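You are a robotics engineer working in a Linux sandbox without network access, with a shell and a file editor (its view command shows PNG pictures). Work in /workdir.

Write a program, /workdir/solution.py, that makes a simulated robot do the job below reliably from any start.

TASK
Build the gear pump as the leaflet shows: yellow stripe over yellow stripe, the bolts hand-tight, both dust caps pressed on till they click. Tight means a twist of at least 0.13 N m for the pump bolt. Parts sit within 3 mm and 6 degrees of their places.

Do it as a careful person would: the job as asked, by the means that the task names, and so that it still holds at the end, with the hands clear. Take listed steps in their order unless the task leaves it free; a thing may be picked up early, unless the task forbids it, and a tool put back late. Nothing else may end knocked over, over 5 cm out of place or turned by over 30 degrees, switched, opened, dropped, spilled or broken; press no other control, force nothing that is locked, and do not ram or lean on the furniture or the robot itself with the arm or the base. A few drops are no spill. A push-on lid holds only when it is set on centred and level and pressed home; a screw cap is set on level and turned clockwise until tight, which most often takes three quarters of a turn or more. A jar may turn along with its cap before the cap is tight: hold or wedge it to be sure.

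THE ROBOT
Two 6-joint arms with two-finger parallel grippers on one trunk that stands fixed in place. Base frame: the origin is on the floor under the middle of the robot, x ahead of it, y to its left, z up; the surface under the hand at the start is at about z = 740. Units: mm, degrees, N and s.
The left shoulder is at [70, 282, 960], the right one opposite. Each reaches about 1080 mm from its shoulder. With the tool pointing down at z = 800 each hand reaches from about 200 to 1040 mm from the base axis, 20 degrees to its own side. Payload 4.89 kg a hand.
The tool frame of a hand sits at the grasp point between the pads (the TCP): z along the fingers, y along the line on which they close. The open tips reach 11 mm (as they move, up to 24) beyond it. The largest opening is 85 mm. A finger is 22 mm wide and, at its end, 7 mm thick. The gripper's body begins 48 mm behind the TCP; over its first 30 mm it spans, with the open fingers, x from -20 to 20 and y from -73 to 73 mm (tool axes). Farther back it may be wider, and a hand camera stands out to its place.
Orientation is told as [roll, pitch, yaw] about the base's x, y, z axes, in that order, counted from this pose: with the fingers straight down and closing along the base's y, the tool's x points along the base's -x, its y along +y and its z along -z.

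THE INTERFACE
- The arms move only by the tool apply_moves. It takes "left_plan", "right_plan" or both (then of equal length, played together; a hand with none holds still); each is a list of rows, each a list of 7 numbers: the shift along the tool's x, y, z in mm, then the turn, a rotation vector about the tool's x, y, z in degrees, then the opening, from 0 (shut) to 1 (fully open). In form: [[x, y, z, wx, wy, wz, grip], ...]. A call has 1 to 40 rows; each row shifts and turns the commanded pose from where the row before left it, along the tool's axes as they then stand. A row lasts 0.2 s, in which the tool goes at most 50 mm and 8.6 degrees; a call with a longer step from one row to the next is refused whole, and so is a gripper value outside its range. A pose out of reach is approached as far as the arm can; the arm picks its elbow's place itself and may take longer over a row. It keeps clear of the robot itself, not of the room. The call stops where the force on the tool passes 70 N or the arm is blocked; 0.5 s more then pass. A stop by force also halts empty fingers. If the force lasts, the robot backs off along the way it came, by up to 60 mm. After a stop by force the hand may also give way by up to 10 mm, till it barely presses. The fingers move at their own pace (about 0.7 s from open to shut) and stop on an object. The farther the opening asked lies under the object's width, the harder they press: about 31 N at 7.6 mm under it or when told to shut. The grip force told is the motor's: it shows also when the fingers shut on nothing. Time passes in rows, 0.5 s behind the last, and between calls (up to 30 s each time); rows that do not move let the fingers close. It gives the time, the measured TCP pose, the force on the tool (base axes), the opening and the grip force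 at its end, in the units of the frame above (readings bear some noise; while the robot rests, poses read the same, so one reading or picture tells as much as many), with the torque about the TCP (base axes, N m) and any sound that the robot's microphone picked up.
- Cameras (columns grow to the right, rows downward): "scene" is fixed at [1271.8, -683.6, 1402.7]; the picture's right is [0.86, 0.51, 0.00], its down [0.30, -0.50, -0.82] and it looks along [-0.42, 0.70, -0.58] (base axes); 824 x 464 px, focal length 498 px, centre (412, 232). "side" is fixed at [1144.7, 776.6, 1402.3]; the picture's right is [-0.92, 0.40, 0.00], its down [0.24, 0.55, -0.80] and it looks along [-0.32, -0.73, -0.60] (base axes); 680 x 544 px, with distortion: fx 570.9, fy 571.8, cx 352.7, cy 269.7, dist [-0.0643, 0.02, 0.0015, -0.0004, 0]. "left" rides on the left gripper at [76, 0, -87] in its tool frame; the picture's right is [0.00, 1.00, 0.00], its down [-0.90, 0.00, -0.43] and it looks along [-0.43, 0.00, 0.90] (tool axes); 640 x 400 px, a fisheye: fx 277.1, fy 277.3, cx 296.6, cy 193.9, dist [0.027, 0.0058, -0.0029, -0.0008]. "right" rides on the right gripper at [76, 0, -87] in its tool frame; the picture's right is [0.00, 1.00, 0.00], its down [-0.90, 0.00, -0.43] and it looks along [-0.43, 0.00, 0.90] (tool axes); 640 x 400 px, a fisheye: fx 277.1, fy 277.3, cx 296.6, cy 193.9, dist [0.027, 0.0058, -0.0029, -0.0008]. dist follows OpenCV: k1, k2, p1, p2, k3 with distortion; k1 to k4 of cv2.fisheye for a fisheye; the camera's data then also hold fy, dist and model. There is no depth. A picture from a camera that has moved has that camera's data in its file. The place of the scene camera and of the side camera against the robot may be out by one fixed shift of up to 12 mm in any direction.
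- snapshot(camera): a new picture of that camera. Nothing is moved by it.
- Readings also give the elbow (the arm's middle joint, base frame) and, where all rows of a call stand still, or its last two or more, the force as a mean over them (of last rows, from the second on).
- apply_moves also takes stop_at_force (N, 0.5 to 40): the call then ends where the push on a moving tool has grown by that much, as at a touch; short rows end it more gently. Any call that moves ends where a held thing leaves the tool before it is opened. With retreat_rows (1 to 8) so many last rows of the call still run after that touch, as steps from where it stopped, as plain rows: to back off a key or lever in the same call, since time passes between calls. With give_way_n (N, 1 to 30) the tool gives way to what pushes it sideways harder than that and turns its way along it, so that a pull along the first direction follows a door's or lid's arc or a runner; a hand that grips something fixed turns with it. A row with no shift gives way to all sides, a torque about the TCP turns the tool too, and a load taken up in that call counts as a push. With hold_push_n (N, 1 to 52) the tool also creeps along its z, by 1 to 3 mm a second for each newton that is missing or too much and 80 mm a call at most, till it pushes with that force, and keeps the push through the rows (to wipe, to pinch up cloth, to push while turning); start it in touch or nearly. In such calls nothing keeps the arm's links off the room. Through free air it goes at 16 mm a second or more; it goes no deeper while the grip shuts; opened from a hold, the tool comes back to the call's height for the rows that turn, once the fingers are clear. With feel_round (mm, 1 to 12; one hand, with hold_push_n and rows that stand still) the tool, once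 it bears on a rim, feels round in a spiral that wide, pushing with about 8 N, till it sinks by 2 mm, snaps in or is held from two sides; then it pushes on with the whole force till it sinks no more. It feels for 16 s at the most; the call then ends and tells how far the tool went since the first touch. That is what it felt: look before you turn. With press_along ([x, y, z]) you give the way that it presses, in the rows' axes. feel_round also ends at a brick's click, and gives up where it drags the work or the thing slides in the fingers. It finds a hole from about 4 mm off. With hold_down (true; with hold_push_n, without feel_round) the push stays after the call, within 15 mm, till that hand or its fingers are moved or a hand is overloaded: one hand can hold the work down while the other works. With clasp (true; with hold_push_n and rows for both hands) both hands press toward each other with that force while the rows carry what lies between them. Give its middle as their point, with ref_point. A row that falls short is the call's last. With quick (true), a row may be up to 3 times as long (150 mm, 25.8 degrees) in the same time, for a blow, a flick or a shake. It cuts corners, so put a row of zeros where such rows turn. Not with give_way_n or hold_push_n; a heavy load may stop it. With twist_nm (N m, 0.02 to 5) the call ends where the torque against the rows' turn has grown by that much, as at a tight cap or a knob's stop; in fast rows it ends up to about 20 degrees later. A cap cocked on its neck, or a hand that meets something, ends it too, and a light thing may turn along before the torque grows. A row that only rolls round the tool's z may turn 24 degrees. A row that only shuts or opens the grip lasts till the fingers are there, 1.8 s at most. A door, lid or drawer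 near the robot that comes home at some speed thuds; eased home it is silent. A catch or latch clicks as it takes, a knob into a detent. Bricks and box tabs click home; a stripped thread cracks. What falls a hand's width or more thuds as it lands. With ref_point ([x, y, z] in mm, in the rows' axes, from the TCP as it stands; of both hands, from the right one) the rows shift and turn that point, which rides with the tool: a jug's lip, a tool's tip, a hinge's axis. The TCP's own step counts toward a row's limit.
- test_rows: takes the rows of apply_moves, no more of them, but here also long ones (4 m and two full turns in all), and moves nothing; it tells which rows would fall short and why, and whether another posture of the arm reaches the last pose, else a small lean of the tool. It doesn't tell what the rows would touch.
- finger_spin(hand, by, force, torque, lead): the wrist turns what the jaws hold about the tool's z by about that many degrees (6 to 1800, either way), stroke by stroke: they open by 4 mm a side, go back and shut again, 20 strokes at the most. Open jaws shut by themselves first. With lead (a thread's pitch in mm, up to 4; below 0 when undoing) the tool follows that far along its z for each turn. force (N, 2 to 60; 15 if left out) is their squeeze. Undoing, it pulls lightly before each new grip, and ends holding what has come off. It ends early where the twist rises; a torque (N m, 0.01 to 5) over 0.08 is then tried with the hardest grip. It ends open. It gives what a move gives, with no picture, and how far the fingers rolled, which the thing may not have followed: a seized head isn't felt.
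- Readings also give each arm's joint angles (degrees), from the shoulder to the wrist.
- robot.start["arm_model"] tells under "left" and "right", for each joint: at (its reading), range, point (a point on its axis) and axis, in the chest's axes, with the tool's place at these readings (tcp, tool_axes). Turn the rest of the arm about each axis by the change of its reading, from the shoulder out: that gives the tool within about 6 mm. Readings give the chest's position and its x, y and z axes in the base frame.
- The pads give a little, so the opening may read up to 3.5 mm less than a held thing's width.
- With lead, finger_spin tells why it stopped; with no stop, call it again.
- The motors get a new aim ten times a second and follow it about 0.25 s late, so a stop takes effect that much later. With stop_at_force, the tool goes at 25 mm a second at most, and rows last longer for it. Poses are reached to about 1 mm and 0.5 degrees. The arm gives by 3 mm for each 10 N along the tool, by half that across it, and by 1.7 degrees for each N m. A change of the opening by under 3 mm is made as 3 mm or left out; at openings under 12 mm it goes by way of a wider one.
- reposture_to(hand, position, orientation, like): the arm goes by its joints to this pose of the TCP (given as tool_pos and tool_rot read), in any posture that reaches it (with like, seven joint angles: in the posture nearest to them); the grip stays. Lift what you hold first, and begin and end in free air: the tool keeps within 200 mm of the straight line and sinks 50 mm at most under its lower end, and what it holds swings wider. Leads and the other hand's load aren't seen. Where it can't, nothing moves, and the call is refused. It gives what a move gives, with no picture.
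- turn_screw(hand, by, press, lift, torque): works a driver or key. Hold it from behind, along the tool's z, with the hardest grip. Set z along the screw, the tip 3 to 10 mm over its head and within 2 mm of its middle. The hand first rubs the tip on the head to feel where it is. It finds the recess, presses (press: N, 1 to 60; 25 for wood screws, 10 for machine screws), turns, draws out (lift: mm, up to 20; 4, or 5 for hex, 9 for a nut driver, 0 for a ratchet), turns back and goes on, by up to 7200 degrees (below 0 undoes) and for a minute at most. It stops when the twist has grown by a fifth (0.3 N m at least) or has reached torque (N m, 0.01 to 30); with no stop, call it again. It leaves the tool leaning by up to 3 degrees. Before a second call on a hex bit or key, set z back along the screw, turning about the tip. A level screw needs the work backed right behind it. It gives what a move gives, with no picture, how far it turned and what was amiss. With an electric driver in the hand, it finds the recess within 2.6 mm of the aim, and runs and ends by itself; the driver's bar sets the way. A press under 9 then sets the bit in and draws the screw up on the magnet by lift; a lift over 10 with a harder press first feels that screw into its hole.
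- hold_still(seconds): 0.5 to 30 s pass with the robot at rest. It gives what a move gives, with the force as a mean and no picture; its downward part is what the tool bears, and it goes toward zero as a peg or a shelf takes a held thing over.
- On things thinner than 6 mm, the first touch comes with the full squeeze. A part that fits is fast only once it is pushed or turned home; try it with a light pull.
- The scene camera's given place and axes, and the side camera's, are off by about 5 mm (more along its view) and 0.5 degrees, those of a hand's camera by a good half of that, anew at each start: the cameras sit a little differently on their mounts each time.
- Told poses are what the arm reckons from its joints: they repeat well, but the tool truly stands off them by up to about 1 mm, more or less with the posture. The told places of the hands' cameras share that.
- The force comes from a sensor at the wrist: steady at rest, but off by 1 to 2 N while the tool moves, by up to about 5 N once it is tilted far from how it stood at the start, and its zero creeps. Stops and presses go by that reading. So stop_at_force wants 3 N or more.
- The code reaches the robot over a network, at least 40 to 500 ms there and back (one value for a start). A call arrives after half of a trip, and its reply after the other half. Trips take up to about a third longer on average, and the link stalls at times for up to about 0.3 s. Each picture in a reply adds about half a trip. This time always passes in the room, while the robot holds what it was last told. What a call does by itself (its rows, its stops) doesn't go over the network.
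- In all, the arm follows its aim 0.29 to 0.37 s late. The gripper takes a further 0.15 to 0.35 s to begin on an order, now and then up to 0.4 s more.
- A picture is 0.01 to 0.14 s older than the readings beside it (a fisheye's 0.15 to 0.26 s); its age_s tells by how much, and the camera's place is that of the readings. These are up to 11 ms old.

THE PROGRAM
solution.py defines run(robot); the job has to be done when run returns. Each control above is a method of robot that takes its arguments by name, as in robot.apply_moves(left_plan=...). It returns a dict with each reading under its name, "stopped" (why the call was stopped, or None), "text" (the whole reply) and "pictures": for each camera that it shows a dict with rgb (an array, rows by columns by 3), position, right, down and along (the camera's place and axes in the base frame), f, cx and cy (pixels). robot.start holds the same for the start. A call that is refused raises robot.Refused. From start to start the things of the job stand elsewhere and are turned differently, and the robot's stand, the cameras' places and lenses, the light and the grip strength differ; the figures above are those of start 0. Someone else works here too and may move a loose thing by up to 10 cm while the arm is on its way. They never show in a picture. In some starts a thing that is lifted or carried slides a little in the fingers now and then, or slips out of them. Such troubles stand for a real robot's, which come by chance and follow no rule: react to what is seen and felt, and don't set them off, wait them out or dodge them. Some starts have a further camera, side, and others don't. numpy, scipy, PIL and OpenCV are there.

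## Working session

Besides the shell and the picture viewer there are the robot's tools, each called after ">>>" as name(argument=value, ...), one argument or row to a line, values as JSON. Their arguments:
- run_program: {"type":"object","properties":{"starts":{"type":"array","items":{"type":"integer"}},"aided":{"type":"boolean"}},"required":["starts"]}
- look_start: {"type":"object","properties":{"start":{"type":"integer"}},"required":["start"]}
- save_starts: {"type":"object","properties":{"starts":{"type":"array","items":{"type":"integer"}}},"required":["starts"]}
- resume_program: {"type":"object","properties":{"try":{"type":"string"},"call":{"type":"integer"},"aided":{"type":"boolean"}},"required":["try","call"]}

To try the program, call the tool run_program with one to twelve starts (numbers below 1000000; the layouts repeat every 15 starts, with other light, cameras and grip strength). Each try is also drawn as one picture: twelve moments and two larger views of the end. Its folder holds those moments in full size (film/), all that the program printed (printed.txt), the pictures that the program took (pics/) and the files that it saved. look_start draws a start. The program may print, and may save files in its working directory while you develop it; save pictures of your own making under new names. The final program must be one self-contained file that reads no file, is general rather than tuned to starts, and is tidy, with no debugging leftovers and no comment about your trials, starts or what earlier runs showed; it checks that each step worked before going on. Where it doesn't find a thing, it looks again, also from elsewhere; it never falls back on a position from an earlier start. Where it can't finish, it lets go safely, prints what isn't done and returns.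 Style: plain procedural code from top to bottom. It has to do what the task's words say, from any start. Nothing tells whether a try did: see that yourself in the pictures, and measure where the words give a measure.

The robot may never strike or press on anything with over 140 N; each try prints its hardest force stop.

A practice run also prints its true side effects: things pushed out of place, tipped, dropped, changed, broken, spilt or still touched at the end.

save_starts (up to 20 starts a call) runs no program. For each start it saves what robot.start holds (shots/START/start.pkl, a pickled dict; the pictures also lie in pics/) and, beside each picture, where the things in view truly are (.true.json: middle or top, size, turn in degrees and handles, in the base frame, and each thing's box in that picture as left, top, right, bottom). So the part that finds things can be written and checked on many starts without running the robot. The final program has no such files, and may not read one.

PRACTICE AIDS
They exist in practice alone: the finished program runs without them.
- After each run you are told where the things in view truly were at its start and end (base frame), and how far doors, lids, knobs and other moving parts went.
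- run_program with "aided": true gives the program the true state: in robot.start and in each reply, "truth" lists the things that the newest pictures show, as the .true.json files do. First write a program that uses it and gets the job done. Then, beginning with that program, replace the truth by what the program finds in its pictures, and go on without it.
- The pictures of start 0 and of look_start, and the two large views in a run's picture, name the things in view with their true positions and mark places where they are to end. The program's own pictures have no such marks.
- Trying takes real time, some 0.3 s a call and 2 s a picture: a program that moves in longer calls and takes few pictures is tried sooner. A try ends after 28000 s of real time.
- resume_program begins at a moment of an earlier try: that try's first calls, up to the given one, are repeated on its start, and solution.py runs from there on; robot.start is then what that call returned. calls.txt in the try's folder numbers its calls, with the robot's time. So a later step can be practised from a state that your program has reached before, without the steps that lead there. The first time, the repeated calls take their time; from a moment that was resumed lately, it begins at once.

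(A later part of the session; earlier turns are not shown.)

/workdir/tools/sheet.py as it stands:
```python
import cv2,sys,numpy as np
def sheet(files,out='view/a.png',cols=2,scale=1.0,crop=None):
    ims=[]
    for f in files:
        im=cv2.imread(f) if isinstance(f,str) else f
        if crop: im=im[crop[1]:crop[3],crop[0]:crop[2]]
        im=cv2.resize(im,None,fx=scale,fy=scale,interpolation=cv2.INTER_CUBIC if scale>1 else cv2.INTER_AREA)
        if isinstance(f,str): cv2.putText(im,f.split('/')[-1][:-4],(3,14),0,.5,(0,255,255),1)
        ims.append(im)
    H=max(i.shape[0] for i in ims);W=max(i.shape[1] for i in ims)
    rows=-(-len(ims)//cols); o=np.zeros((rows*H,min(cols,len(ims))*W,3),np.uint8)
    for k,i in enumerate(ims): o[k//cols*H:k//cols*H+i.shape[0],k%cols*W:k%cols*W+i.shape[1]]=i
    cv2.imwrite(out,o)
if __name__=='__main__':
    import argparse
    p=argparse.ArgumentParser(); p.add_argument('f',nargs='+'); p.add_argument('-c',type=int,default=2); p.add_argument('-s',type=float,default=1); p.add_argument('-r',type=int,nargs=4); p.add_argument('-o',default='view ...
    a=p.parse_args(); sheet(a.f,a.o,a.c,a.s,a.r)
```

```bash
cd /workdir; cat src/30_camera.py src/35_finding.py
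```

```text
# ---------------------------------------------------------------- pictures

def make_view(hand, picture, tool, width):
    """A picture of a hand's camera, with the fingers masked and its colours taken relative to the bench mat."""
    told = np.eye(4)
    told[:3] = np.array([picture[key] for key in ("right", "down", "along", "position")], float).T
    rgb = cv2.GaussianBlur(picture["rgb"].astype(np.float32), (0, 0), 0.6)
    view = {"hand": hand, "told": told, "dist": [float(k) for k in picture["dist"]],
            "focal": np.array([picture["f"], picture["fy"]]), "centre": np.array([picture["cx"], picture["cy"]])}
    rows, columns = np.indices(rgb.shape[:2])
    free = (np.hypot(columns - picture["cx"], rows - picture["cy"]) < 1.1 * picture["f"]).astype(np.uint8)
    pad, links = finger_balls(width)
    links = (links[:, None, :3] + (links[:, None, 3:] + 3) * np.vstack([np.eye(3), -np.eye(3)])).reshape(-1, 3)
    palm = np.array([(x, y, z) for x in (-22, 22) for y in (0, 40) for z in (-48, -90)])
    knuckle = np.vstack([pad[pad[:, 1] > width / 2, :3], links[links[:, 1] > width / 2 + 8]])
    for mirror, points in itertools.product(((1, 1, 1), (1, -1, 1)), (pad[:, :3], knuckle, np.vstack([links, palm[palm[:, 1] > 0]]), palm)):
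        cv2.fillConvexPoly(free, cv2.convexHull(project(view, carry(tool, points * mirror)).round().astype(np.int32)), 0)
    view["free"] = cv2.erode(free, np.ones((3, 3), np.uint8), borderValue=0)
    logs = np.log(rgb + 6)
    red, blue = logs[..., 0] - logs[..., 1], logs[..., 2] - logs[..., 1]
    green = (free > 0) & (red < -0.08) & (blue > red - 0.15) & (blue < 0.12)
    view["rgb"] = rgb / np.median(rgb[green] if green.sum() > 500 else rgb[free > 0], axis=0)
    return view


def camera_pose(view):
    return view["told"] @ view.get("mount", world["mount"][view["hand"]])


def eye_of(view):
    return camera_pose(view)[:3, 3]


def project(view, points):
    pose = camera_pose(view).astype(points.dtype)
    local = (points - pose[:3, 3]) @ pose[:3, :3]
    radius = np.hypot(local[..., 0], local[..., 1]) + 1e-9
    angle = np.arctan2(radius, local[..., 2])
    a2, k = np.minimum(angle, 1.5) ** 2, view["dist"]
    bent = angle * (1 + a2 * (k[0] + a2 * (k[1] + a2 * (k[2] + a2 * k[3]))))
    return view["centre"] + view["focal"] * local[..., :2] * (bent / radius)[..., None]


def sample(image, pixels):
    """The picture's values at an array of pixel places."""
    places = pixels.astype(np.float32).reshape(-1, pixels.shape[-2], 2)
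    values = cv2.remap(image, places[..., 0], places[..., 1], cv2.INTER_LINEAR)
    return values.reshape(pixels.shape[:-1] + image.shape[2:])


def likeness(rgb, colour):
    """From 0 to 1, how like a colour of the kit these values are."""
    logs = np.log(rgb + 0.03)
    red, blue, bright = COLOURS[colour]
    tint = (logs[..., 0] - logs[..., 1] - red) ** 2 + (logs[..., 2] - logs[..., 1] - blue) ** 2
    shade = (logs[..., 0] + logs[..., 1] + logs[..., 2]) / 3 - bright
    vivid = (red ** 2 + blue ** 2) ** 0.5
    return np.exp(-0.5 * (tint / (0.06 + 0.2 * vivid) ** 2 + (shade / (0.4 + 0.5 * vivid)) ** 2))


# ---------------------------------------------------------------- fitting outlines

def outline_of(thing, pose, eye, screens):
    """The thing's edges that show from the eye, in its own frame: points and their tangents."""
    local = carry(inverse(pose), eye)
    points, tangents = [], []
    for piece in thing["pieces"]:
        if not piece["edged"]:
            continue
        rim, outward = rim_of(piece, np.clip(piece["half"].max() / 12, 3.5, 15))
        facing = (unit(local - rim) * outward).sum(1) > 0.15
        for end in (1, -1):
            edge = rim + end * piece["half"][2] * UP
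            shows = facing | (end * (local[2] - edge[0, 2]) > 0)
            shows &= (distance_to([dict(thing, pose=np.eye(4))], edge + 0.4 * (outward + end * UP)) > 0.2) | (piece["half"][2] < 1)
            points.append(edge[shows])
            tangents.append(np.cross(UP, outward)[shows])
        if piece["corner"] == piece["half"][0]:
            way = (local - piece["middle"]) * (1, 1, 0)
            sine = min(piece["corner"] / length(way), 1.0)
            along = np.arange(2 - piece["half"][2], piece["half"][2] - 1, 3)[:, None] * UP
            for side in (1, -1):
                graze = sine * unit(way) + side * np.sqrt(1 - sine ** 2) * np.cross(UP, unit(way))
                points.append(piece["middle"] + piece["corner"] * graze + along)
                tangents.append(np.tile(UP, (len(along), 1)))
    body = thing["pieces"][0]
    face = body["middle"][2] + np.sign(local[2] - body["middle"][2]) * body["half"][2]
    for x, y, radius in HOLES.get(thing["kind"], []):
        ways = ring(1, int(np.clip(3 * radius, 16, 36)))
        edge = (x, y, face) + radius * ways
        shows = np.all([np.hypot(edge[:, 0] - a, edge[:, 1] - b) > r - 0.1 for a, b, r in HOLES[thing["kind"]]], 0)
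        points.append(edge[shows])
        tangents.append(np.cross(UP, ways)[shows])
    points, tangents = np.vstack(points), np.vstack(tangents)
    placed = carry(pose, points)
    rays = placed[:, None] + unit(eye - placed)[:, None] * np.r_[1.5, 3:60:2.0, 60:120:6.0][:, None]
    shows = distance_to([dict(thing, pose=pose)] + screens, rays, 5.0).min(1) > -0.3
    return points[shows], tangents[shows]


def find_edges(view, pose, outline, span):
    """For each outline point the nearest strong edge across it: place, normal, weight, and whether it is in view."""
    points = carry(pose, outline[0])
    pixels = project(view, points)
    normal = unit(project(view, points + 0.1 * outline[1] @ pose[:3, :3].T) - pixels)[:, ::-1] * (1, -1)
    offsets = np.arange(-span - 1, span + 1.01, 0.5)
    probes = pixels[:, None] + offsets[None, :, None] * normal[:, None]
    slope = sample(view["rgb"], probes - 0.6 * normal[:, None]) - sample(view["rgb"], probes + 0.6 * normal[:, None])
    fall = length(slope) + 3 * slope.std(2)
    peak = (fall[:, 1:-1] >= fall[:, :-2]) & (fall[:, 1:-1] >= fall[:, 2:])
    best = 1 + np.argmax(peak * np.sqrt(fall[:, 1:-1]) * np.exp(-0.5 * (offsets[1:-1] / span) ** 2), 1)
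    each = np.arange(len(best))
    before, top, after = fall[each, best - 1], fall[each, best], fall[each, best + 1]
    offset = offsets[best] + 0.25 * np.clip((before - after) / np.minimum(before - 2 * top + after, -1e-6), -1, 1)
    seen = sample(view["free"], np.stack([pixels, pixels + offset[:, None] * normal], 1)).min(1) > 0
    weight = seen * peak[each, best - 1] * np.clip((top - 0.04) / 0.15, 0, 1)
    return pixels + offset[:, None] * normal, normal, weight, seen


def fit_edges(thing, scene, spread, spans, screens=()):
    """Fits the numbers that scene(numbers) turns into pairs of a view and the thing's pose.

    Gives the numbers and the share of the visible outline that lies on an edge."""
    spread = np.array(spread, float)
    x = np.zeros(len(spread))
    for span in spans:
        pairs = scene(x * spread)
        outlines = [outline_of(thing, pose, eye_of(view), list(screens)) for view, pose in pairs]
        used = [i for i, outline in enumerate(outlines) if len(outline[0])]
        if not used:
            return x * spread, 0.0
        edges = {i: find_edges(*pairs[i], outlines[i], span) for i in used}
        weight, seen = (np.concatenate([edges[i][column] for i in used]) for column in (2, 3))

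        def misses(numbers):
            moved = scene(numbers * spread)
            return np.concatenate([((project(moved[i][0], carry(moved[i][1], outlines[i][0])) - edges[i][0]) * edges[i][1]).sum(1)
                                   for i in used])

        miss = misses(x)
        slopes = np.stack([(misses(x + 0.01 * step) - miss) / 0.01 for step in np.eye(len(x))], 1)
        change = np.zeros(len(x))
        for _ in range(8):
            trust = weight / (1 + ((miss + slopes @ change) / (0.3 * span)) ** 2)
            change = -np.linalg.solve(slopes.T @ (trust[:, None] * slopes) + 2 * np.eye(len(x)), slopes.T @ (trust * miss) + 2 * x)
        x = x + change
    on_edge = (weight > 0.3) & (abs(miss + slopes @ change) < 1.2)
    return x * spread, on_edge.sum() / max(seen.sum(), 0.3 * len(seen), 12)


def fit_resting(thing, views, screens, spread=3.0, lift=0.01, spans=(5, 3, 2, 1.5)):
    """The pose of a thing at rest that suits these views best, and how well it does."""
    middle, axis = middle_of(thing), thing["pose"][:3, 2]
    across = np.cross(UP, axis)

    def pose_for(numbers):
        return shifted(turned(thing["pose"], numbers[3] * UP + numbers[4] * across, middle), numbers[:3])

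    numbers, share = fit_edges(thing, lambda numbers: [(view, pose_for(numbers)) for view in views],
                               (spread, spread, lift, spread, lift), spans, screens)
    return pose_for(numbers), share


# ---------------------------------------------------------------- finding things

def make_chart(views, low, high, cell):
    """A grid over the bench on which the views are laid, height by height."""
    xs, ys = (np.arange(a, b, cell, dtype=np.float32) for a, b in zip(low, high))
    return {"views": [dict(view, free=view["free"].copy()) for view in views], "cell": cell, "layers": {},
            "places": np.stack(np.meshgrid(xs, ys, indexing="ij"), -1)}


def blank_out(chart, things):
    """Takes known things out of the chart's views, so that they are not mistaken for others."""
    chart["layers"].clear()
    for thing in things:
        for piece in thing["pieces"]:
            rim = rim_of(piece, 12)[0]
            points = carry(thing["pose"], np.vstack([rim + end * piece["half"][2] * UP for end in (1, -1)]))
            for view in chart["views"] if piece["colour"] != "orange" else []:
                ahead = unit(points - eye_of(view)) @ camera_pose(view)[:3, 2] > 0.2
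                if ahead.sum() > 2:
                    hull = cv2.convexHull(project(view, points[ahead]).round().astype(np.int32))
                    cv2.fillConvexPoly(view["free"], hull, 0)
                    cv2.polylines(view["free"], [hull], True, 0, 3)


def laid_views(chart, z):
    """For each view its colours at the chart's places at this height, and how much they count."""
    points = np.dstack([chart["places"], np.full(chart["places"].shape[:2], z, np.float32)])
    for view in chart["views"]:
        pixels, ray = project(view, points), eye_of(view).astype(np.float32) - points
        reach = length(ray)
        yield sample(view["rgb"], pixels), sample(view["free"], pixels) * np.maximum(ray[..., 2] / reach, 0) ** 3 * (300 / reach) ** 2


def layer(chart, colour, z):
    """How much of a colour the views show at each place at this height."""
    if (colour, z) not in chart["layers"] and colour == "no mat":
        chart["layers"][colour, z] = 1 - np.max([(weight > 0) * likeness(rgb, "mat") for rgb, weight in laid_views(chart, z)], 0)
    if (colour, z) not in chart["layers"]:
        total, weights = 0, 0.02
        for rgb, weight in laid_views(chart, z):
            total, weights = total + weight * likeness(rgb, colour), weights + weight
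        chart["layers"][colour, z] = total / weights
    return chart["layers"][colour, z]


def marks_of(kind, rest, cell):
    """A thing from above: places (x, y, z, weight) for each colour, weighted against the places round about."""
    thing = make_thing(kind, rest)
    corners = carry(rest, thing["corners"])
    low, high = corners.min(0) - (5 * cell + 8, 5 * cell + 8, 0), corners.max(0) + (5 * cell + 8, 5 * cell + 8, 0)
    grid = np.stack(np.meshgrid(*(np.arange(a + cell / 4, b, cell / 2) for a, b in zip(low[:2], high[:2])), indexing="ij"), -1)
    top, owner = np.full(grid.shape[:2], -1.0), np.full(grid.shape[:2], -1)
    for z in np.arange(0.1, high[2] + 1, max(1.0, cell / 2)):
        local = carry(inverse(rest), np.dstack([grid, np.full(grid.shape[:2], z)]))
        for index, piece in enumerate(thing["pieces"]):
            inside = piece_distance(piece, local) < cell / 8
            if index == 0 and abs(rest[2, 2]) > 0.9:
                for x, y, radius in HOLES.get(kind, []):
                    inside &= np.hypot(local[..., 0] - x, local[..., 1] - y) > radius
            top[inside], owner[inside] = z, index
    marks = {}
    for colour in {piece["colour"] for piece in thing["pieces"]} - {None}:
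        own = np.isin(owner, [i for i, piece in enumerate(thing["pieces"]) if piece["colour"] == colour])
        if own.sum() < 12:
            continue
        away, nearest = ndimage.distance_transform_edt(~own, cell / 2, return_indices=True)
        round_about = (away > 1 + cell / 2) & (away < 6 + 2 * cell) & ((owner < 0) | (colour in ("yellow", "slate")))
        weight = own / own.sum() - round_about / round_about.sum()
        marks[colour] = np.dstack([grid, top[tuple(nearest)], weight])[weight != 0]
    return marks


def matches(chart, kind, way, floor):
    """Poses at which the chart shows this thing resting on this floor, with their scores, the best first."""
    rest, cell = resting(kind, way), chart["cell"]
    marks = marks_of(kind, rest, cell)
    upright_rod = PIECES[kind][0]["corner"] == PIECES[kind][0]["half"][0] and way != "lying"
    one_way = kind in ("cover", "bolt", "drive gear")
    yaws = [0] if upright_rod else np.arange(0, 360 if one_way else 180, 9 if kind in COUNTS else 3)
    scores, rung = [], 4 * cell
    for yaw in yaws:
        score = 1.0
        for colour, rows in marks.items():
            cells = np.round(carry(flat(0, 0, 0, yaw), rows[:, :3])[:, :2] / cell).astype(int)
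            levels = rung * np.round((floor + rows[:, 2] - 2) / rung) + 2
            reach, total = abs(cells).max(), 0
            for z in np.unique(levels):
                kernel = np.zeros((2 * reach + 1, 2 * reach + 1), np.float32)
                np.add.at(kernel, tuple((cells[levels == z] + reach).T), rows[levels == z, 3])
                total = total + cv2.filter2D(layer(chart, colour, z), -1, kernel, borderType=cv2.BORDER_CONSTANT)
            score = score * np.maximum(total, 0.01) ** (1 / len(marks))
        scores.append(score)
    best, which = np.max(scores, 0), np.argmax(scores, 0)
    peaks = np.argwhere((best == ndimage.maximum_filter(best, int(14 / cell) | 1)) & (best > 0.1))
    found = [(float(best[i, j]), flat(*chart["places"][i, j], floor, yaws[which[i, j]]) @ rest) for i, j in peaks]
    return sorted(found, key=lambda match: -match[0])[:60]
```

```bash
cd /workdir; cat src/40_survey.py
```

```text
# ---------------------------------------------------------------- mapping the bench

def named(*kinds):
    return [thing for thing in world["things"] if thing["kind"] in kinds]


def survey():
    """Views of the whole bench from high above it."""
    tour = [(640, 430, 1060, 0, 0), (660, 140, 1060, 0, 0), (800, 140, 1040, 0, 0), (830, 420, 1040, 0, 0),
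            (850, 400, 1030, 12, 90), (900, 380, 1000, 25, 170), (870, 150, 1000, 25, 170)]
    views = []
    for (hand, side), (x, y, z, lean, yaw) in itertools.product(SIDE.items(), tour):
        travel(hand, frame((x, side * y, z), (0, -lean, 0)) @ pointing(-side * yaw, 0))
        views.append(look(hand))
    return views


def stands_over(thing, point, piece=0, margin=0.0):
    """Whether a point lies over one of a level thing's pieces."""
    local, piece = carry(inverse(thing["pose"]), point), thing["pieces"][piece]
    return (abs(local - piece["middle"])[:2] < piece["half"][:2] + margin).all()


def candidate(kind, way, floor, pose):
    """A thing as it was matched; what lies on the bench may rest on the base's foot plate."""
    if floor == BENCH and kind in COUNTS:
        ends = carry(pose, [(0, 0, 3), (0, 0, 0.85 * height_of(kind))])
        low, high = (6.0 * any(stands_over(base, end, 1) for base in named("base")) for end in ends)
        pose = raised(turned(pose, np.degrees((high - low) / length(ends[1] - ends[0])) * np.cross(pose[:3, 2], UP), ends[0]), low)
    return dict(make_thing(kind, pose), way=way, floor=floor)


def has_room(thing, neighbours):
    """Whether a thing could stand so: well on the bench, and not inside another."""
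    axis = carry(thing["pose"], thing["middle"] + np.linspace(0.1, 0.45, 5)[:, None] * height_of(thing["kind"]) * UP)
    low, high = world["bench"]
    return (((axis[:, :2] > low + 50) & (axis[:, :2] < high - 50)).all() and distance_to(neighbours, axis).min() > 0
            and not any(stands_over(other, axis[0], 0, 25) for other in named("clutter"))
            and not any(stands_over(other, axis[0]) for other in named("leaflet foot")))


def add_found(chart, kind, way="upright", floor=BENCH, over=None):
    """Adds the best matches to the map, till the kit's count is reached, and takes them out of the chart."""
    found = []
    for score, pose in matches(chart, kind, way, floor):
        thing = candidate(kind, way, floor, pose)
        ruled_out = any(other == kind and length(place - middle_of(thing)) < 15 for other, place in world["ruled out"])
        stands = has_room(thing, world["things"]) and (over is None or stands_over(over, middle_of(thing), 0, -16))
        if len(named(kind)) < COUNTS.get(kind, 1) and stands and not ruled_out:
            thing["score"] = score
            world["things"].append(thing)
            found.append(thing)
    blank_out(chart, found)
    return found


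def add_clutter(chart):
    """Whatever else covers a good patch of the mat is taken as a tall obstacle."""
    seen = sum(weight for _, weight in laid_views(chart, BENCH + 2)) > 0.05
    places = np.dstack([chart["places"], np.full(seen.shape, BENCH + 2)])
    low, high = world["bench"]
    unknown = seen & (layer(chart, "mat", BENCH + 2) < 0.35) & (distance_to(world["things"], places) > 20)
    unknown &= ((chart["places"] > low + 10) & (chart["places"] < high - 10)).all(-1)
    patches, count = ndimage.label(ndimage.binary_opening(unknown, np.ones((7, 7))))
    for index in range(1, count + 1):
        middle, size, yaw = cv2.minAreaRect(chart["places"][patches == index])
        world["things"].append(make_thing("clutter", flat(*middle, BENCH, yaw), [slab(None, *np.add(size, 25), 0, 250)]))


def map_large_things(views):
    """Begins the map anew with the bench, the leaflet, the base, the racks, the plates and the clutter."""
    coarse = make_chart(views, (380, -820), (1320, 820), 6)
    patches = ndimage.label(ndimage.binary_opening(layer(coarse, "mat", BENCH + 2) > 0.4, iterations=2))[0]
    mat = coarse["places"][patches == 1 + np.argmax(np.bincount(patches.ravel(), minlength=2)[1:])]
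    if len(mat) < 1000:
        raise Trouble("the bench is not to be seen")
    world.update(things=[], bench=np.percentile(mat, (0.5, 99.5), axis=0))
    for foot in add_found(coarse, "leaflet foot"):
        if (world["bench"].mean(0) - foot["pose"][:2, 3]) @ foot["pose"][:2, 1] > 0:
            foot["pose"] = foot["pose"] @ flat(0, 0, 0, 180)
        leaflet = make_thing("leaflet", foot["pose"] @ frame(*LEAFLET_ON_FOOT))
        world["things"].append(dict(leaflet, pose=fit_resting(leaflet, views, [], 4, spans=(6, 4, 3, 2))[0]))
    chart = make_chart(views, *world["bench"], 2.5)
    blank_out(chart, world["things"])
    for kind in ("base", "low rack", "tall rack", *PLATES):
        for thing in add_found(chart, kind, floor=BENCH + SHELVES.get(kind, 0)):
            thing["pose"] = fit_resting(thing, views, others(thing), 5)[0]
    for plate in named("wear plate"):
        world["things"].append(make_thing("plate stand", raised(plate["pose"], -SHELVES["wear plate"])))
    if not named("base"):
        raise Trouble("the pump's base is not to be seen")
    blank_out(coarse, world["things"])
    add_clutter(coarse)


def map_small_things(views):
    """Adds the parts that the map still lacks, as they stand in the rack or on the bench."""
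    for rack in named("tall rack"):
        chart = make_chart(views, middle_of(rack)[:2] - 115, middle_of(rack)[:2] + 115, 1.5)
        blank_out(chart, named("idler gear", "dowel"))
        for kind in ("idler gear", "dowel"):
            add_found(chart, kind, floor=BENCH + SHELVES[kind], over=rack)
    chart = make_chart(views, *world["bench"], 2.5)
    blank_out(chart, world["things"])
    for kind in ("red cap", "blue cap", "bushing", "bolt", "drive gear"):
        add_found(chart, kind, "lying" if kind == "bolt" else "upright")


# ---------------------------------------------------------------- calibration

def varied_poses(hand, point, count):
    """Tool poses that show a point from sides, heights and parts of the picture as unlike as can be."""
    settings = np.array(list(itertools.product(range(0, 360, 30), (-30, -12, 0, 25), (-45, 0, 45), (62, 90, 135))), float)
    poses = np.array([shifted(pointing(yaw, tilt), point) @ frame((-10, aside, -far)) for yaw, tilt, aside, far in settings])
    able = strain(hand, poses, 85, obstacles(hand)) < 1.5
    if able.sum() < count:
        raise Trouble("the pump's base is out of reach")
    settings, poses = settings[able], poses[able]
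    traits = np.c_[poses[:, :3, 0], 2 * poses[:, :2, 2], settings[:, 2] / 90, settings[:, 3] / 70]
    chosen = [0]
    while len(chosen) < count:
        chosen.append(np.argmax(length(traits[:, None] - traits[chosen]).min(1)))
    return sorted(poses[chosen], key=lambda pose: joints_for(hand, pose)[5])


def fit_mount(base, views):
    """Fits the camera's seat on the hand and the base's pose together. Gives how well they suit, and both."""
    mount, pose = np.eye(4), base["pose"]

    def scene(numbers):
        seat = mount @ frame(numbers[:3], numbers[3:6])
        return [(dict(view, mount=seat), pose @ flat(*numbers[6:])) for view in views]

    for spread, spans in ((6, (14, 10, 7, 5)), (4, (5, 4, 3, 2, 1.5, 1.5))):
        numbers, share = fit_edges(base, scene, [spread] * 3 + [0.4] * 3 + [spread, spread, 1, 2], spans)
        view, pose = scene(numbers)[0]
        mount = view["mount"]
    return share, mount, pose


def stripe_evidence(pose, views):
    """Above 0 where the views show the yellow stripe on the front of a base with this pose."""
    points = carry(pose, [(STRIPE_X + x, -29, z) for x in (-2, 0, 2) for z in (48, 52, 56)])
    total = 0.0
    for view in views:
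        pixels, facing = project(view, points), unit(eye_of(view) - points[4]) @ -pose[:3, 1]
        total += max(facing - 0.12, 0) * (sample(view["free"], pixels) * (likeness(sample(view["rgb"], pixels), "yellow") - 0.1)).mean()
    return total


def calibrate():
    """Each hand looks at the base from many sides, to learn where its camera sits and where the pump stands."""
    base, views = named("base")[0], []
    for hand in ("right", "left"):
        own = []
        for pose in varied_poses(hand, carry(base["pose"], (0, 0, 62)), 8):
            travel(hand, pose)
            own.append(look(hand))
        fits = [fit_mount(dict(base, pose=shifted(base["pose"], shift)), own) for shift in [0 * UP, *ring(8, 5)]]
        share, world["mount"][hand], world["pump"][hand] = max(fits, key=lambda fit: fit[0])
        print("calibrated", hand, world["mount"][hand][:3, 3], turn_of(world["mount"][hand]), world["pump"][hand][:3, 3], yaw_of(world["pump"][hand]), share)
        if share < 0.7:
            raise Trouble("the cameras could not be calibrated")
        base["pose"], views = world["pump"][hand], views + own
    half_turn = flat(0, 0, 0, 180)
    print("stripe", stripe_evidence(base["pose"], views), stripe_evidence(base["pose"] @ half_turn, views))
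    if stripe_evidence(base["pose"] @ half_turn, views) > stripe_evidence(base["pose"], views):
        world["pump"] = {hand: pose @ half_turn for hand, pose in world["pump"].items()}


def learn_the_bench():
    world["things"] = [make_thing("unknown", flat(850, 0, BENCH), [slab(None, 800, 1600, 0, 215)])]
    views = survey()
    map_large_things(views)
    world["things"].append(make_thing("unknown", flat(850, 0, BENCH), [slab(None, 800, 1600, 0, 100)]))
    calibrate()
    for rack in named("tall rack"):
        views += [look_at(carry(rack["pose"], (x, 0, 70)), 110) for x in (-45, 45)]
    map_large_things(views)
    named("base")[0]["pose"] = world["pump"]["left"]
    map_small_things(views)


# ---------------------------------------------------------------- looking closely

def rests_of(kind):
    """The ways in which a loose part may rest, each with the height of what it rests on."""
    ways = ["upright"] if kind in PLATES else ["lying"] if kind == "bolt" else ["lying", "upright"]
    return [(way, BENCH) for way in ways] + ([("upright", BENCH + SHELVES[kind])] if kind in SHELVES else [])


def spot(thing, views, reach):
    """Finds a part anew within reach of where the map has it, and corrects the map. Gives whether it is there."""
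    kind, middle, neighbours = thing["kind"], middle_of(thing), others(thing)
    chart = make_chart(views, middle[:2] - reach, middle[:2] + reach, 1.5 if reach < 200 else 2.0)
    best, best_merit = None, 0.35
    for way, floor in dict.fromkeys([(thing["way"], thing["floor"]), *rests_of(kind)]):
        guesses = [(score, candidate(kind, way, floor, pose)) for score, pose in matches(chart, kind, way, floor)]
        solid = [other for other in neighbours if not (other["fitted"] and floor > BENCH + 45)]
        guesses = [(score, length(middle_of(guess) - middle), guess) for score, guess in guesses if has_room(guess, solid)]
        for score, away, guess in guesses[:4] + [entry for entry in guesses[4:] if entry[1] < 8]:
            guess["pose"], share = fit_resting(guess, views, neighbours)
            merit = share * min(score / 0.3, 1) * (1 if away < 8 else 0.8)
            if away < 8 or merit > 0.25: print("      guess", kind, way, floor, np.round(middle_of(guess), 1), "score %.2f share %.2f" % (score, share))
            if merit > best_merit:
                best, best_merit = guess, merit
        if best_merit > 0.55:
            break
    if best:
        thing.update(pose=best["pose"], way=best["way"], floor=best["floor"])
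    return best is not None


def search_near(thing):
    """Looks for a part from higher and higher above its last place. Takes it off the map where it is not found."""
    for distance, reach in ((110, 130), (170, 190), (260, 320)):
        if spot(thing, [look_at(middle_of(thing), distance)], reach):
            return
    world["ruled out"].append((thing["kind"], middle_of(thing)))
    world["things"] = others(thing)


def search_everywhere(kind):
    views = survey() + [look_at((x, y, BENCH), 200) for y in (-300, 0, 300) for x in (720, 1000)]
    chart = make_chart(views, *world["bench"], 2.5)
    blank_out(chart, [thing for thing in world["things"] if thing["kind"] not in ("tall rack", "plate stand")])
    rests = sorted(rests_of(kind), key=lambda rest: -max([0] + [score for score, _ in matches(chart, kind, *rest)[:1]]))
    for way, floor in rests:
        add_found(chart, kind, way, floor)
```

```bash
cd /workdir; cat src/50_grips.py; cat tools/dev.py
```

```text
# ---------------------------------------------------------------- grips

STAND_OFF = 55.0


def tips_at(place, tilt, low, width, lead=None):
    """The tool pose whose tilted fingertips reach down to low over a place, their middle lead ahead of it."""
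    lead = np.clip(tilt / 5, -11, 11) if lead is None else lead
    middle = (lead * np.cos(np.radians(tilt)), 0, low + 11 * abs(np.sin(np.radians(tilt))))
    return place @ shifted(pointing(0, tilt), middle) @ frame((0, 0, -tip_reach(width)))


def make_grip(place, tilt, low, width, spare, cost=0.0, final=True):
    """A grip in the part's frame; final says that it is fit for putting the part into the pump."""
    return {"tool": tips_at(place, tilt, low, width), "width": width, "open": width + spare, "release": width + spare,
            "final": final, "cost": cost + 0.5 * (tilt / 45) ** 2 + 1.5 * (spare < 8)}


def both_ways(*tilts):
    return sorted({sign * tilt for tilt in tilts for sign in (1, -1)})


def plate_grips(kind):
    """Across the plate; and, only to fetch it from afar, by the housing's end wall or by a port of the cover."""
    width, low = HOLDS[kind]
    grips = [make_grip(flat(x, 0, 0, yaw), tilt, low, width, spare, (x / 20) ** 2, abs(x) < 20) for spare in (9, 5)
             for yaw in (0, 180) for x in (0, -13, 13, -30, 30) for tilt in both_ways(0, 10, 20, 28, 36, 45, 55)]
    if kind == "housing":
        grips += [make_grip(flat(x, 0, 0, yaw), tilt, 13, 22.3, 9, 3.0, False)
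                  for x in (-42.8, 42.8) for yaw in (90, 270) for tilt in both_ways(30, 36, 42, 47, 52)]
    for port in PIECES[kind][2:]:
        for yaw, tilt in itertools.product(range(0, 360, 15), both_ways(20, 33, 44, 54)):
            grip = make_grip(flat(*port["middle"][:2], 0, yaw), tilt, 29.5, 2 * port["corner"], 9, 2.0, False)
            if distance_to([make_thing(kind, np.eye(4))], carry(grip["tool"], hand_balls(grip["open"])[:, :3])).min() > 1.2:
                grips.append(grip)
    return grips


def lying_grips(kind):
    """Leaning along a lying part. To fetch a bolt, also lower on its shank, rolled round it, or by its two ends."""
    bench, height, grips = inverse(resting(kind, "lying")), height_of(kind), []
    radius = max(piece["half"][0] for piece in PIECES[kind])
    for lean, (yaw, sign) in itertools.product((-55, -45, -30, -15, 0, 15, 30, 38, 45, 52, 60), ((0, -1), (180, 1))):
        cost = ((lean - 50) / 40) ** 2 if lean > 0 else 1.0
        if kind != "bolt":
            station = height / 2 - {"dowel": 13, "idler gear": 7, "drive gear": 7}.get(kind, 4)
            grips.append(make_grip(bench @ flat(station, 0, 0, yaw), sign * lean, max(radius - 7, 1.5), HOLDS[kind][0], 14, cost))
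            continue
        station = np.interp(lean, (30, 45, 60), (10, 5.5, -5.5))
        for back, roll, spare in itertools.product((0, 10, 22), (0, -13, 13), (12, 7)):
            low = 1.5 + (12 + spare / 2) * abs(np.sin(np.radians(roll)))
            if back < 15 or not roll:
                place = frame(turn=(0, 0, roll)) @ bench @ flat(station - back, 0, 0, yaw)
                grip = make_grip(place, sign * lean, low, 10, spare, cost + back / 10 + abs(roll) / 10, lean >= 0 and not roll and back < 15)
                grips.append(dict(grip, release=28))
    if kind == "bolt":
        grips += [make_grip(bench @ flat(0, 0, 0, yaw), tilt, 1.5, 76, 9, 3.0, False)
                  for yaw in (90, 270) for tilt in both_ways(0, 12, 22, 30, 38, 46, 55)]
    return grips


def grips_for(kind, way):
    if kind in PLATES or way == "lying":
        return plate_grips(kind) if kind in PLATES else lying_grips(kind)
    width, low = HOLDS[kind]
    return [make_grip(np.eye(4), tilt, low, width, spare) for spare in (12, 7) for tilt in both_ways(0, 10, 20, 28, 36, 44, 52, 60)]


def same_poses(kind, way, pose):
    """All poses that put the part in the same place."""
    if way == "upright" and kind not in PLATES:
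        return np.array([pose @ flat(0, 0, 0, yaw) for yaw in np.arange(0, 360, 7.5)])
    if kind in ("wear plate", "housing", "bushing", "dowel"):
        return np.array([pose, turned(pose, 180 * UP, carry(pose, height_of(kind) / 2 * UP))])
    return pose[None]


def tool_costs(hand, tools, widths, things, clearings):
    """The strain of an array of tool poses, with one width for each column, and of the poses by which they are left."""
    costs = np.full(tools.shape[:2], np.inf)
    for width in set(widths):
        which = np.equal(widths, width)
        poses = tools[:, which].reshape(-1, 4, 4)
        cost = strain(hand, poses, width, things)
        for clearing in clearings:
            able = np.isfinite(cost)
            cost[able] += 0.3 * strain(hand, clearing(poses[able]), width, things)
        costs[:, which] = cost.reshape(len(tools), -1)
    return costs


def bench_costs(hand, poses, grips, things):
    """For each pose of a loose part and each grip, the cost of picking it up or setting it down so."""
    tools = poses[:, None] @ np.array([grip["tool"] for grip in grips])
    clearings = [lambda tool: tool @ frame((0, 0, -STAND_OFF)), lambda tool: tool @ frame((0, 0, -20)), lambda tool: raised(tool, 8)]
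    return (tool_costs(hand, tools, [grip["open"] for grip in grips], things, clearings)
            + np.minimum(0.2 * slant_of(tools, (0, 0, 20)) ** 2, 2) + [grip["cost"] for grip in grips])


def release_lift(step, grip):
    """How far over its seat a part is let go, so that the fingertips stay clear of what is built."""
    deck = max((thing["pose"] @ frame(thing["pieces"][0]["middle"]))[2, 3] + thing["pieces"][0]["half"][2]
               for thing in named("base", *PLATES) if thing["fitted"] or thing["kind"] == "base")
    lift = deck + 2 - carry(grip["tool"], finger_balls(grip["width"])[0][:, :3])[:, 2].min() - BENCH - step[1][2]
    return lift if lift > 3 else 0.0


def seat_pose(hand, step):
    """Where a part belongs, as this hand reckons. What goes on the cover follows the cover's play."""
    return world["pump"][hand] @ (world["cover shift"] if step[2] > 120 else np.eye(4)) @ frame(step[1])


def pump_costs(hand, step, grips, things):
    """For each grip the best pose of the part in the pump, and the cost of putting it there."""
    seats, rise = same_poses(step[0], "upright", seat_pose(hand, step)), step[2] - step[1][2]
    lifts = np.array([release_lift(step, grip) for grip in grips])
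    fit = (lifts < rise - 5) & [grip["final"] for grip in grips]
    costs = np.full((len(seats), len(grips)), np.inf)
    if fit.any():
        tools = seats[:, None] @ np.array([grip["tool"] for grip in grips])[fit]
        widths = np.array([grip["release"] for grip in grips])[fit]
        costs[:, fit] = tool_costs(hand, shifted(tools, lifts[fit, None] * UP), widths, things, [lambda tool: raised(tool, 15)])
        costs[:, fit] += 0.3 * tool_costs(hand, raised(tools, rise + 12), widths, things, [])
    return seats[costs.argmin(0)], costs.min(0)


# ---------------------------------------------------------------- planning a move

def pick_options(thing, spared=(), added=()):
    """The ways to pick a part up, the best first. Those like one that failed count for less."""
    grips, poses, options = grips_for(thing["kind"], thing["way"]), same_poses(thing["kind"], thing["way"], thing["pose"]), []
    tools = poses[:, None] @ np.array([grip["tool"] for grip in grips])
    for hand in SIDE:
        costs = bench_costs(hand, poses, grips, obstacles(hand, thing, *spared) + list(added))
        for tool in thing.get("failed", []):
            costs += 1.5 * (gap(tools.reshape(-1, 4, 4), tool)[1] < 15).reshape(costs.shape)
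        options += [{"hand": hand, "grip": grip, "from": poses[column.argmin()], "cost": column.min() + 0.2 * (hand != world["busy"])}
                    for grip, column in zip(grips, costs.T) if np.isfinite(column.min())]
    return sorted(options, key=lambda option: option["cost"])


def least_cost(options):
    return min([np.inf] + [option["cost"] for option in options])


def finished_pump():
    return make_thing("pump", world["pump"]["left"], [slab(None, 108, 58, 42, 139)])


def free_spots(thing, count):
    """Places on the mat with room for this part, spread over the reach of both hands."""
    places = np.array([(x, y, BENCH + 8) for x in range(620, 921, 25) for y in range(-450, 451, 25)], float)
    room = distance_to(others(thing), places, 150.0) - length(thing["corners"] - thing["middle"]).max()
    places, room = places[room > min(40, room.max() - 10)], room[room > min(40, room.max() - 10)]
    chosen = [np.argmax(room)]
    while len(chosen) < min(count, len(places)):
        chosen.append(np.argmax(length(places[:, None] - places[chosen]).min(1) + 0.5 * room))
    return places[chosen, :2]


def direct_plans(thing, step, options):
    """The options that lead straight into the pump."""
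    plans = []
    for hand in SIDE:
        own = [option for option in options if option["hand"] == hand]
        if own:
            seats, costs = pump_costs(hand, step, [option["grip"] for option in own], obstacles(hand, thing))
            plans += [dict(option, to=seat, way=None, cost=option["cost"] + cost) for option, seat, cost in zip(own, seats, costs)]
    return [plan for plan in plans if np.isfinite(plan["cost"])]


def bench_plans(thing, options):
    """The options that lead to a place on the bench from which a good grip leads on into the pump."""
    kind, step = thing["kind"], next(step for step in world["steps"] if step[0] == thing["kind"])
    way = "upright" if "cap" in kind or kind == "bushing" else "lying" if kind in ("bolt", "dowel") else thing["way"]
    yaws = range(0, 360, 30) if kind in PLATES or way == "lying" else [0]
    rests = [flat(x, y, BENCH, yaw) @ resting(kind, way) for x, y in free_spots(thing, 10) for yaw in yaws]
    poses = np.concatenate([same_poses(kind, way, rest)[::2 if len(yaws) == 1 else 1] for rest in rests])
    grips, onward, plans = grips_for(kind, way), np.full(len(rests), 30.0), []
    for hand in SIDE:
        lasts = pump_costs(hand, step, grips, obstacles(hand, thing))[1]
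        best = np.argsort(lasts + [grip["cost"] for grip in grips])[:8]
        costs = bench_costs(hand, poses, [grips[index] for index in best], obstacles(hand, thing) + [finished_pump()])
        onward = np.minimum(onward, (costs + lasts[best]).reshape(len(rests), -1).min(1))
    for hand in SIDE:
        own = [option for option in options if option["hand"] == hand][:8]
        if own:
            costs = bench_costs(hand, poses, [dict(option["grip"], cost=0) for option in own], obstacles(hand, thing))
            costs += np.repeat(onward, len(poses) // len(rests))[:, None]
            plans += [dict(option, to=poses[column.argmin()], way=way, cost=option["cost"] + column.min() + 1.5)
                      for option, column in zip(own, costs.T)]
    return [plan for plan in plans if np.isfinite(plan["cost"])]


def loose(*kinds):
    return [thing for thing in named(*kinds) if not thing["fitted"]]


def plan_move(thing, step):
    """The part to move next and how, so that this one gets into the pump or, with no step, to a handier place."""
    options = pick_options(thing)
    if least_cost(options) > 9:
        for other in sorted(loose(*COUNTS), key=lambda other: length(middle_of(other) - middle_of(thing)))[1:5]:
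            if least_cost(pick_options(thing, [other])) < min(least_cost(options) - 3, 20):
                plans = bench_plans(other, pick_options(other))
                if plans:
                    return other, min(plans, key=lambda plan: plan["cost"])
    plans = direct_plans(thing, step, options) if step else []
    if least_cost(plans) > least_cost(options) + 4 and thing["floor"] < BENCH + 45:
        plans += bench_plans(thing, options)
    if not plans:
        raise Trouble("no grip on the " + thing["kind"])
    return thing, min(plans, key=lambda plan: plan["cost"])


def gets_out_of_reach(thing):
    """Whether a part is hard to get at once the pump stands, and easier now."""
    spared = loose(*COUNTS)
    later = least_cost(pick_options(thing, spared, [finished_pump()]))
    return later > 5 and least_cost(pick_options(thing, spared)) < later - 2
"""offline access to the program's parts"""
import glob, json, os, sys, pickle, time
import numpy as np, cv2
np.set_printoptions(precision=2,suppress=True,linewidth=150)
sys.path.insert(0,'/workdir/tools')
from sheet import sheet
for f in sorted(glob.glob('/workdir/src/[0-9]*.py')): exec(compile(open(f).read(),f,'exec'))
world.update(mount={'left':np.eye(4),'right':np.eye(4)},things=[],held=None,busy=None,sounds='',pump={});world['ruled out']=[]
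NOM=np.eye(4); NOM[:3]=np.array([[0,1,0],[-.9030,0,-.4297],[-.4297,0,.9030],[76.2,0,-86.9]]).T
def loadview(path,width=85):
    c=json.load(open(path.replace('.png','.json'))); c['rgb']=cv2.imread(path)[:,:,::-1].copy()
    T=np.eye(4); T[:3]=np.array([c[k] for k in ('right','down','along','position')]).T
    v=make_view('left' if 'left' in path else 'right',c,T@np.linalg.inv(NOM),width); v['raw']=c['rgb']; v['path']=path
    return v
def overlay(view,items,scale=5,size=None,px=200):
    uv=np.vstack([project(view,carry(p,o[:,:3])) for p,o in items]); c=(uv.min(0)+uv.max(0))/2
    h=size or int((uv.max(0)-uv.min(0)).max()/2+8); scale=scale if size else px/h
    M=np.array([[scale,0,-(c[0]-h)*scale],[0,scale,-(c[1]-h)*scale]])
    im=cv2.warpAffine(np.ascontiguousarray(view['raw'][:,:,::-1]),M,(int(2*h*scale),int(2*h*scale)),flags=cv2.INTER_CUBIC)
    for q in uv@M[:,:2].T+M[:,2]: cv2.circle(im,(int(round(q[0])),int(round(q[1]))),1,(255,0,255),-1)
    return im
NAMES={'bronze bushing':'bushing','dowel pin':'dowel','gear housing':'housing','pump cover':'cover','blue dust cap':'blue cap','red dust cap':'red cap','pump bolt':'bolt'}
def truths(s):
    return [dict(t,name=NAMES.get(t['name'],t['name'])) for t in json.load(open(f'/workdir/shots/{s%15}/pics/000_scene.true.json'))['things']]
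```

```bash
cd /workdir; ls; ls tools runs data | head -120; cat tools/t10.py; cat tools/t4.py; wc solution.py; sed -n 1,200p solution.py | tail -90
```

```text
data
old
pics
runs
shots
solution.py
src
start0
tools
view
data:
map0.pkl
map1.pkl
map10.pkl
map11.pkl
map12.pkl
map13.pkl
map14.pkl
map2.pkl
map3.pkl
map4.pkl
map5.pkl
map6.pkl
map7.pkl
map8.pkl
map9.pkl
survey0
survey1
survey10
survey11
survey12
survey13
survey14
survey2
survey3
survey4
survey5
survey6
survey7
survey8
survey9

runs:
002_start2
003_start0
004_start13
005_start1
005_start5
005_start9
006_start0
006_start10
006_start11
006_start12
006_start13
006_start14
006_start2
006_start3
006_start4
006_start6
006_start7
006_start8
007_start13
008_start13
009_start13
010_start13
011_start13
012_start13
013_start13
014_start13
015_start13

tools:
cal0.npy
dev.py
exp_common.py
geo.py
lib0.py
meas1.py
meas2.py
meas3.py
meas4.py
mkexp.sh
mount0.npy
sheet.py
summ.py
t1.py
t10.py
t11.py
t2.py
t3.py
t4.py
t5.py
t6.py
t7.py
t8.py
t9.py
from t4 import *
def scene(s):
    world.update(pickle.load(open(f'data/map{s}.pkl','rb'))); P=truepump(s)
    keep=[t for t in world['things'] if t['kind'] in('leaflet','leaflet foot','clutter','bolt')]
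    T=[make_thing('base',P),make_thing('tall rack',P@flat(-213,110,0)),make_thing('low rack',P@flat(200,90,0))]; world['things']=keep+T
    for t in truths(s):
        k=t['name']
        if k in COUNTS and k!='bolt':
            T.append(candidate(k,'upright',740+SHELVES.get(k,0),flat(*t['centre'][:2],740+SHELVES.get(k,0),t['yaw'])))
            if k=='wear plate': T.append(make_thing('plate stand',flat(*t['centre'][:2],740,t['yaw'])))
    world['things']=keep+T; world['pump']={h:P for h in SIDE}; world['cover shift']=np.eye(4); world['steps']=list(STEPS)
    world['aim']={h:flat(600,520*SIDE[h],1090)@DOWN for h in SIDE}
def desc(T):
    j=T[:3,2]; return f"tilt {np.degrees(np.arccos(-j[2]))*(-1 if T[2,0]>0 else 1):.0f}"
def sim(th0,step):
    o=''
    try:
      for k in range(5):
        t1=time.time(); th,p=plan_move(th0,step); g=p['grip']; h=p['hand']
        o+=(' ['+th['kind']+']' if th is not th0 else '')+f" {h[0]}{desc(p['from']@g['tool'])[4:]}/{p['cost']:.1f}"+('>' if p['way'] else '')+(f'({time.time()-t1:.0f}s)' if time.time()-t1>3.5 else '')
        a=p['from']@g['tool']@frame((0,0,-55)); r=find_route(h,world['aim'][h],a,hand_balls(g['open']),obstacles(h))
        if r is None: o+=' NOROUTE1'
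        b=raised(p['to'],25 if p['way'] else step[2]-step[1][2]+10)@g['tool']
        sk=carry(inverse(g['tool']),skin_of(th['kind'])); balls=np.vstack([hand_balls(g['width']),np.c_[sk,0*sk[:,0]]])
        st=raised(p['from']@g['tool'],35)
        if not np.isfinite(joints_for(h,st)).all(): st=a
        r=find_route(h,st,b,balls,obstacles(h,th))
        if r is None: o+=' NOROUTE2'
        world['aim'][h]=raised(b,20) if np.isfinite(joints_for(h,raised(b,20))).all() else b
        if p['way']: th.update(pose=p['to'],way=p['way'],floor=740)
        if th is th0 and (not p['way'] or not step): break
    except Trouble as e: o+=' TROUBLE '+str(e)
    return o
if __name__=='__main__':
  for s in map(int,sys.argv[1:]):
    scene(s); out=[]; t0=time.time()
    for th in loose(*COUNTS):
        if th['floor']==740 and gets_out_of_reach(th): out.append('EARLY '+th['kind']+sim(th,None))
    for step in STEPS:
        th=min(loose(step[0]),key=lambda t:least_cost(pick_options(t)))
        o=step[0]+sim(th,step); world['steps'].pop(0)
        th.update(pose=seat_pose('left',step),fitted=True,way='upright')
        if any(k in o for k in('>','NO','TROU','(')) or float(o.split('/')[-1])>5: out.append(o)
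        if step[0]=='bolt': th['pose']=raised(th['pose'],-6)
    print(s,f'{time.time()-t0:.0f}s','; '.join(out),flush=True)
from dev import *
def surveyviews(s): return [loadview(f) for f in sorted(glob.glob(f'data/survey{s}/pics/*_[lr]*.png'))]
def truepump(s):
    d=[t for t in truths(s) if t['name']=='idler gear'][0]; A=d['centre'][0]<800
    return flat(860,d['centre'][1]+231,740,90) if A else flat(840,d['centre'][1]-231,740,-90)
if __name__=='__main__':
  for s in map(int,sys.argv[1:]):
    t0=time.time(); vs=surveyviews(s); tr=truths(s); P=truepump(s)
    coarse=make_chart(vs,(400,-720),(1280,720),6); ch=make_chart(vs,(480,-640),(1220,640),2.5)
    print('start',s,'pump',P[:2,3],yaw_of(P))
    for kind,way,floor,c in [('leaflet','upright',740,coarse),('base','upright',740,ch),('tall rack','upright',740,ch),('low rack','upright',740,ch),('wear plate','upright',749,ch),('housing','upright',740,ch),('cover','upright',740,ch),('drive gear','upright',740,ch),('idler gear','upright',782,ch),('dowel','upright',774,ch),('bushing','upright',740,ch),('red cap','upright',740,ch),('blue cap','upright',740,ch),('bolt','lying',740,ch)]:
        t1=time.time(); m=matches(c,kind,way,floor); out=[]
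        for sc,p in m[:COUNTS.get(kind,1)+3]:
            mid=middle_of(make_thing(kind,p)); T=[t for t in tr if t['name']==kind]
            d=min([length(mid[:2]-t['centre'][:2]) for t in T] or [-1])
            out.append(f'{sc:.2f}'+(f'[{d:.0f}]' if 0<=d<12 else f'({mid[0]:.0f},{mid[1]:.0f},{yaw_of(p):.0f})'))
        print(f'  {kind:11s} {time.time()-t1:.1f}s',' '.join(out))
  336  1633 15577 solution.py
        rows.append([*map(float, step[:3, 3]), *map(float, turn_of(step)), min(1.0, world["grip"][hand] / 85)])
        last = pose
    return rows


def play(hand, poses, **options):
    """Runs the commanded pose through these poses. Gives False where the robot stopped early."""
    for first in range(0, len(poses), 40):
        chunk = [world["aim"][hand]] + poses[first:first + 40]
        reply = note(world["robot"].apply_moves(**{hand + "_plan": rows_through(hand, chunk[1:])}, **options))
        world["aim"][hand] = chunk[-1]
        if reply["stopped"] or "hold_push_n" in options:
            reached = tool_pose(hand)
            nearest = min(chunk, key=lambda pose: sum(gap(pose, reached)))
            shift, way = reached[:3, 3] - nearest[:3, 3], unit(chunk[-1][:3, 3] - chunk[0][:3, 3])
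            along = way * (shift @ way)
            straight = "stop_at_force" in options and length(shift - along) < 1.5
            world["aim"][hand] = shifted(nearest, along if straight else shift)
        if reply["stopped"]:
            return False
    return True


def glide(hand, pose, step=40.0, **options):
    return play(hand, between(world["aim"][hand], pose, step, 8), **options)


def settle(hand, pose):
    """In free air: takes up any offset between the commanded and the measured pose."""
    for _ in range(2):
        distance, turned = gap(tool_pose(hand), pose)
        if distance < 0.9 and turned < 0.8:
            break
        world["aim"][hand] = tool_pose(hand)
        glide(hand, pose)


def set_grip(hand, width):
    world["grip"][hand] = width
    play(hand, [world["aim"][hand]])


def look(hand):
    picture = world["robot"].snapshot(camera=hand)["pictures"][hand]
    return make_view(hand, picture, tool_pose(hand), opening(hand))


# ---------------------------------------------------------------- pictures

def make_view(hand, picture, tool, width):
    """A picture of a hand's camera, with its colours taken relative to the bench mat."""
    told = np.eye(4)
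    told[:3] = np.array([picture[key] for key in ("right", "down", "along", "position")], float).T
    rgb = cv2.GaussianBlur(picture["rgb"].astype(np.float32), (0, 0), 0.6)
    view = {"hand": hand, "told": told, "tool": tool, "dist": picture["dist"],
            "focal": np.array([picture["f"], picture["fy"]]), "centre": np.array([picture["cx"], picture["cy"]])}
    rows, columns = np.indices(rgb.shape[:2])
    free = (np.hypot(columns - picture["cx"], rows - picture["cy"]) < 1.1 * picture["f"]).astype(np.uint8)
    view["free"] = free
    logs = np.log(rgb + 6)
    tint = np.dstack([logs[..., 0] - logs[..., 1], logs[..., 2] - logs[..., 1]])
    green = (free > 0) & (tint[..., 0] < -0.08) & (tint[..., 1] > tint[..., 0] - 0.15) & (tint[..., 1] < 0.12)
    mat = np.median(rgb[green] if green.sum() > 500 else rgb[free > 0], axis=0)
    view["rgb"] = rgb / mat
    return view


def camera_pose(view):
    return view["told"] @ view.get("mount", world["mount"][view["hand"]])


def project(view, points):
    pose = camera_pose(view)
    local = (points - pose[:3, 3]) @ pose[:3, :3]
    radius = np.hypot(local[..., 0], local[..., 1]) + 1e-9
    angle = np.arctan2(radius, local[..., 2])
    a2, k = np.minimum(angle, 1.5) ** 2, view["dist"]
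    bent = angle * (1 + a2 * (k[0] + a2 * (k[1] + a2 * (k[2] + a2 * k[3]))))
    return view["centre"] + view["focal"] * local[..., :2] * (bent / radius)[..., None]


def sample(image, pixels):
    """The picture's values at any array of pixel places."""
    places = pixels.astype(np.float32).reshape(-1, pixels.shape[-2], 2)
    values = cv2.remap(image, places[..., 0], places[..., 1], cv2.INTER_LINEAR)
    return values.reshape(pixels.shape[:-1] + image.shape[2:])


# ---------------------------------------------------------------- fitting outlines
```

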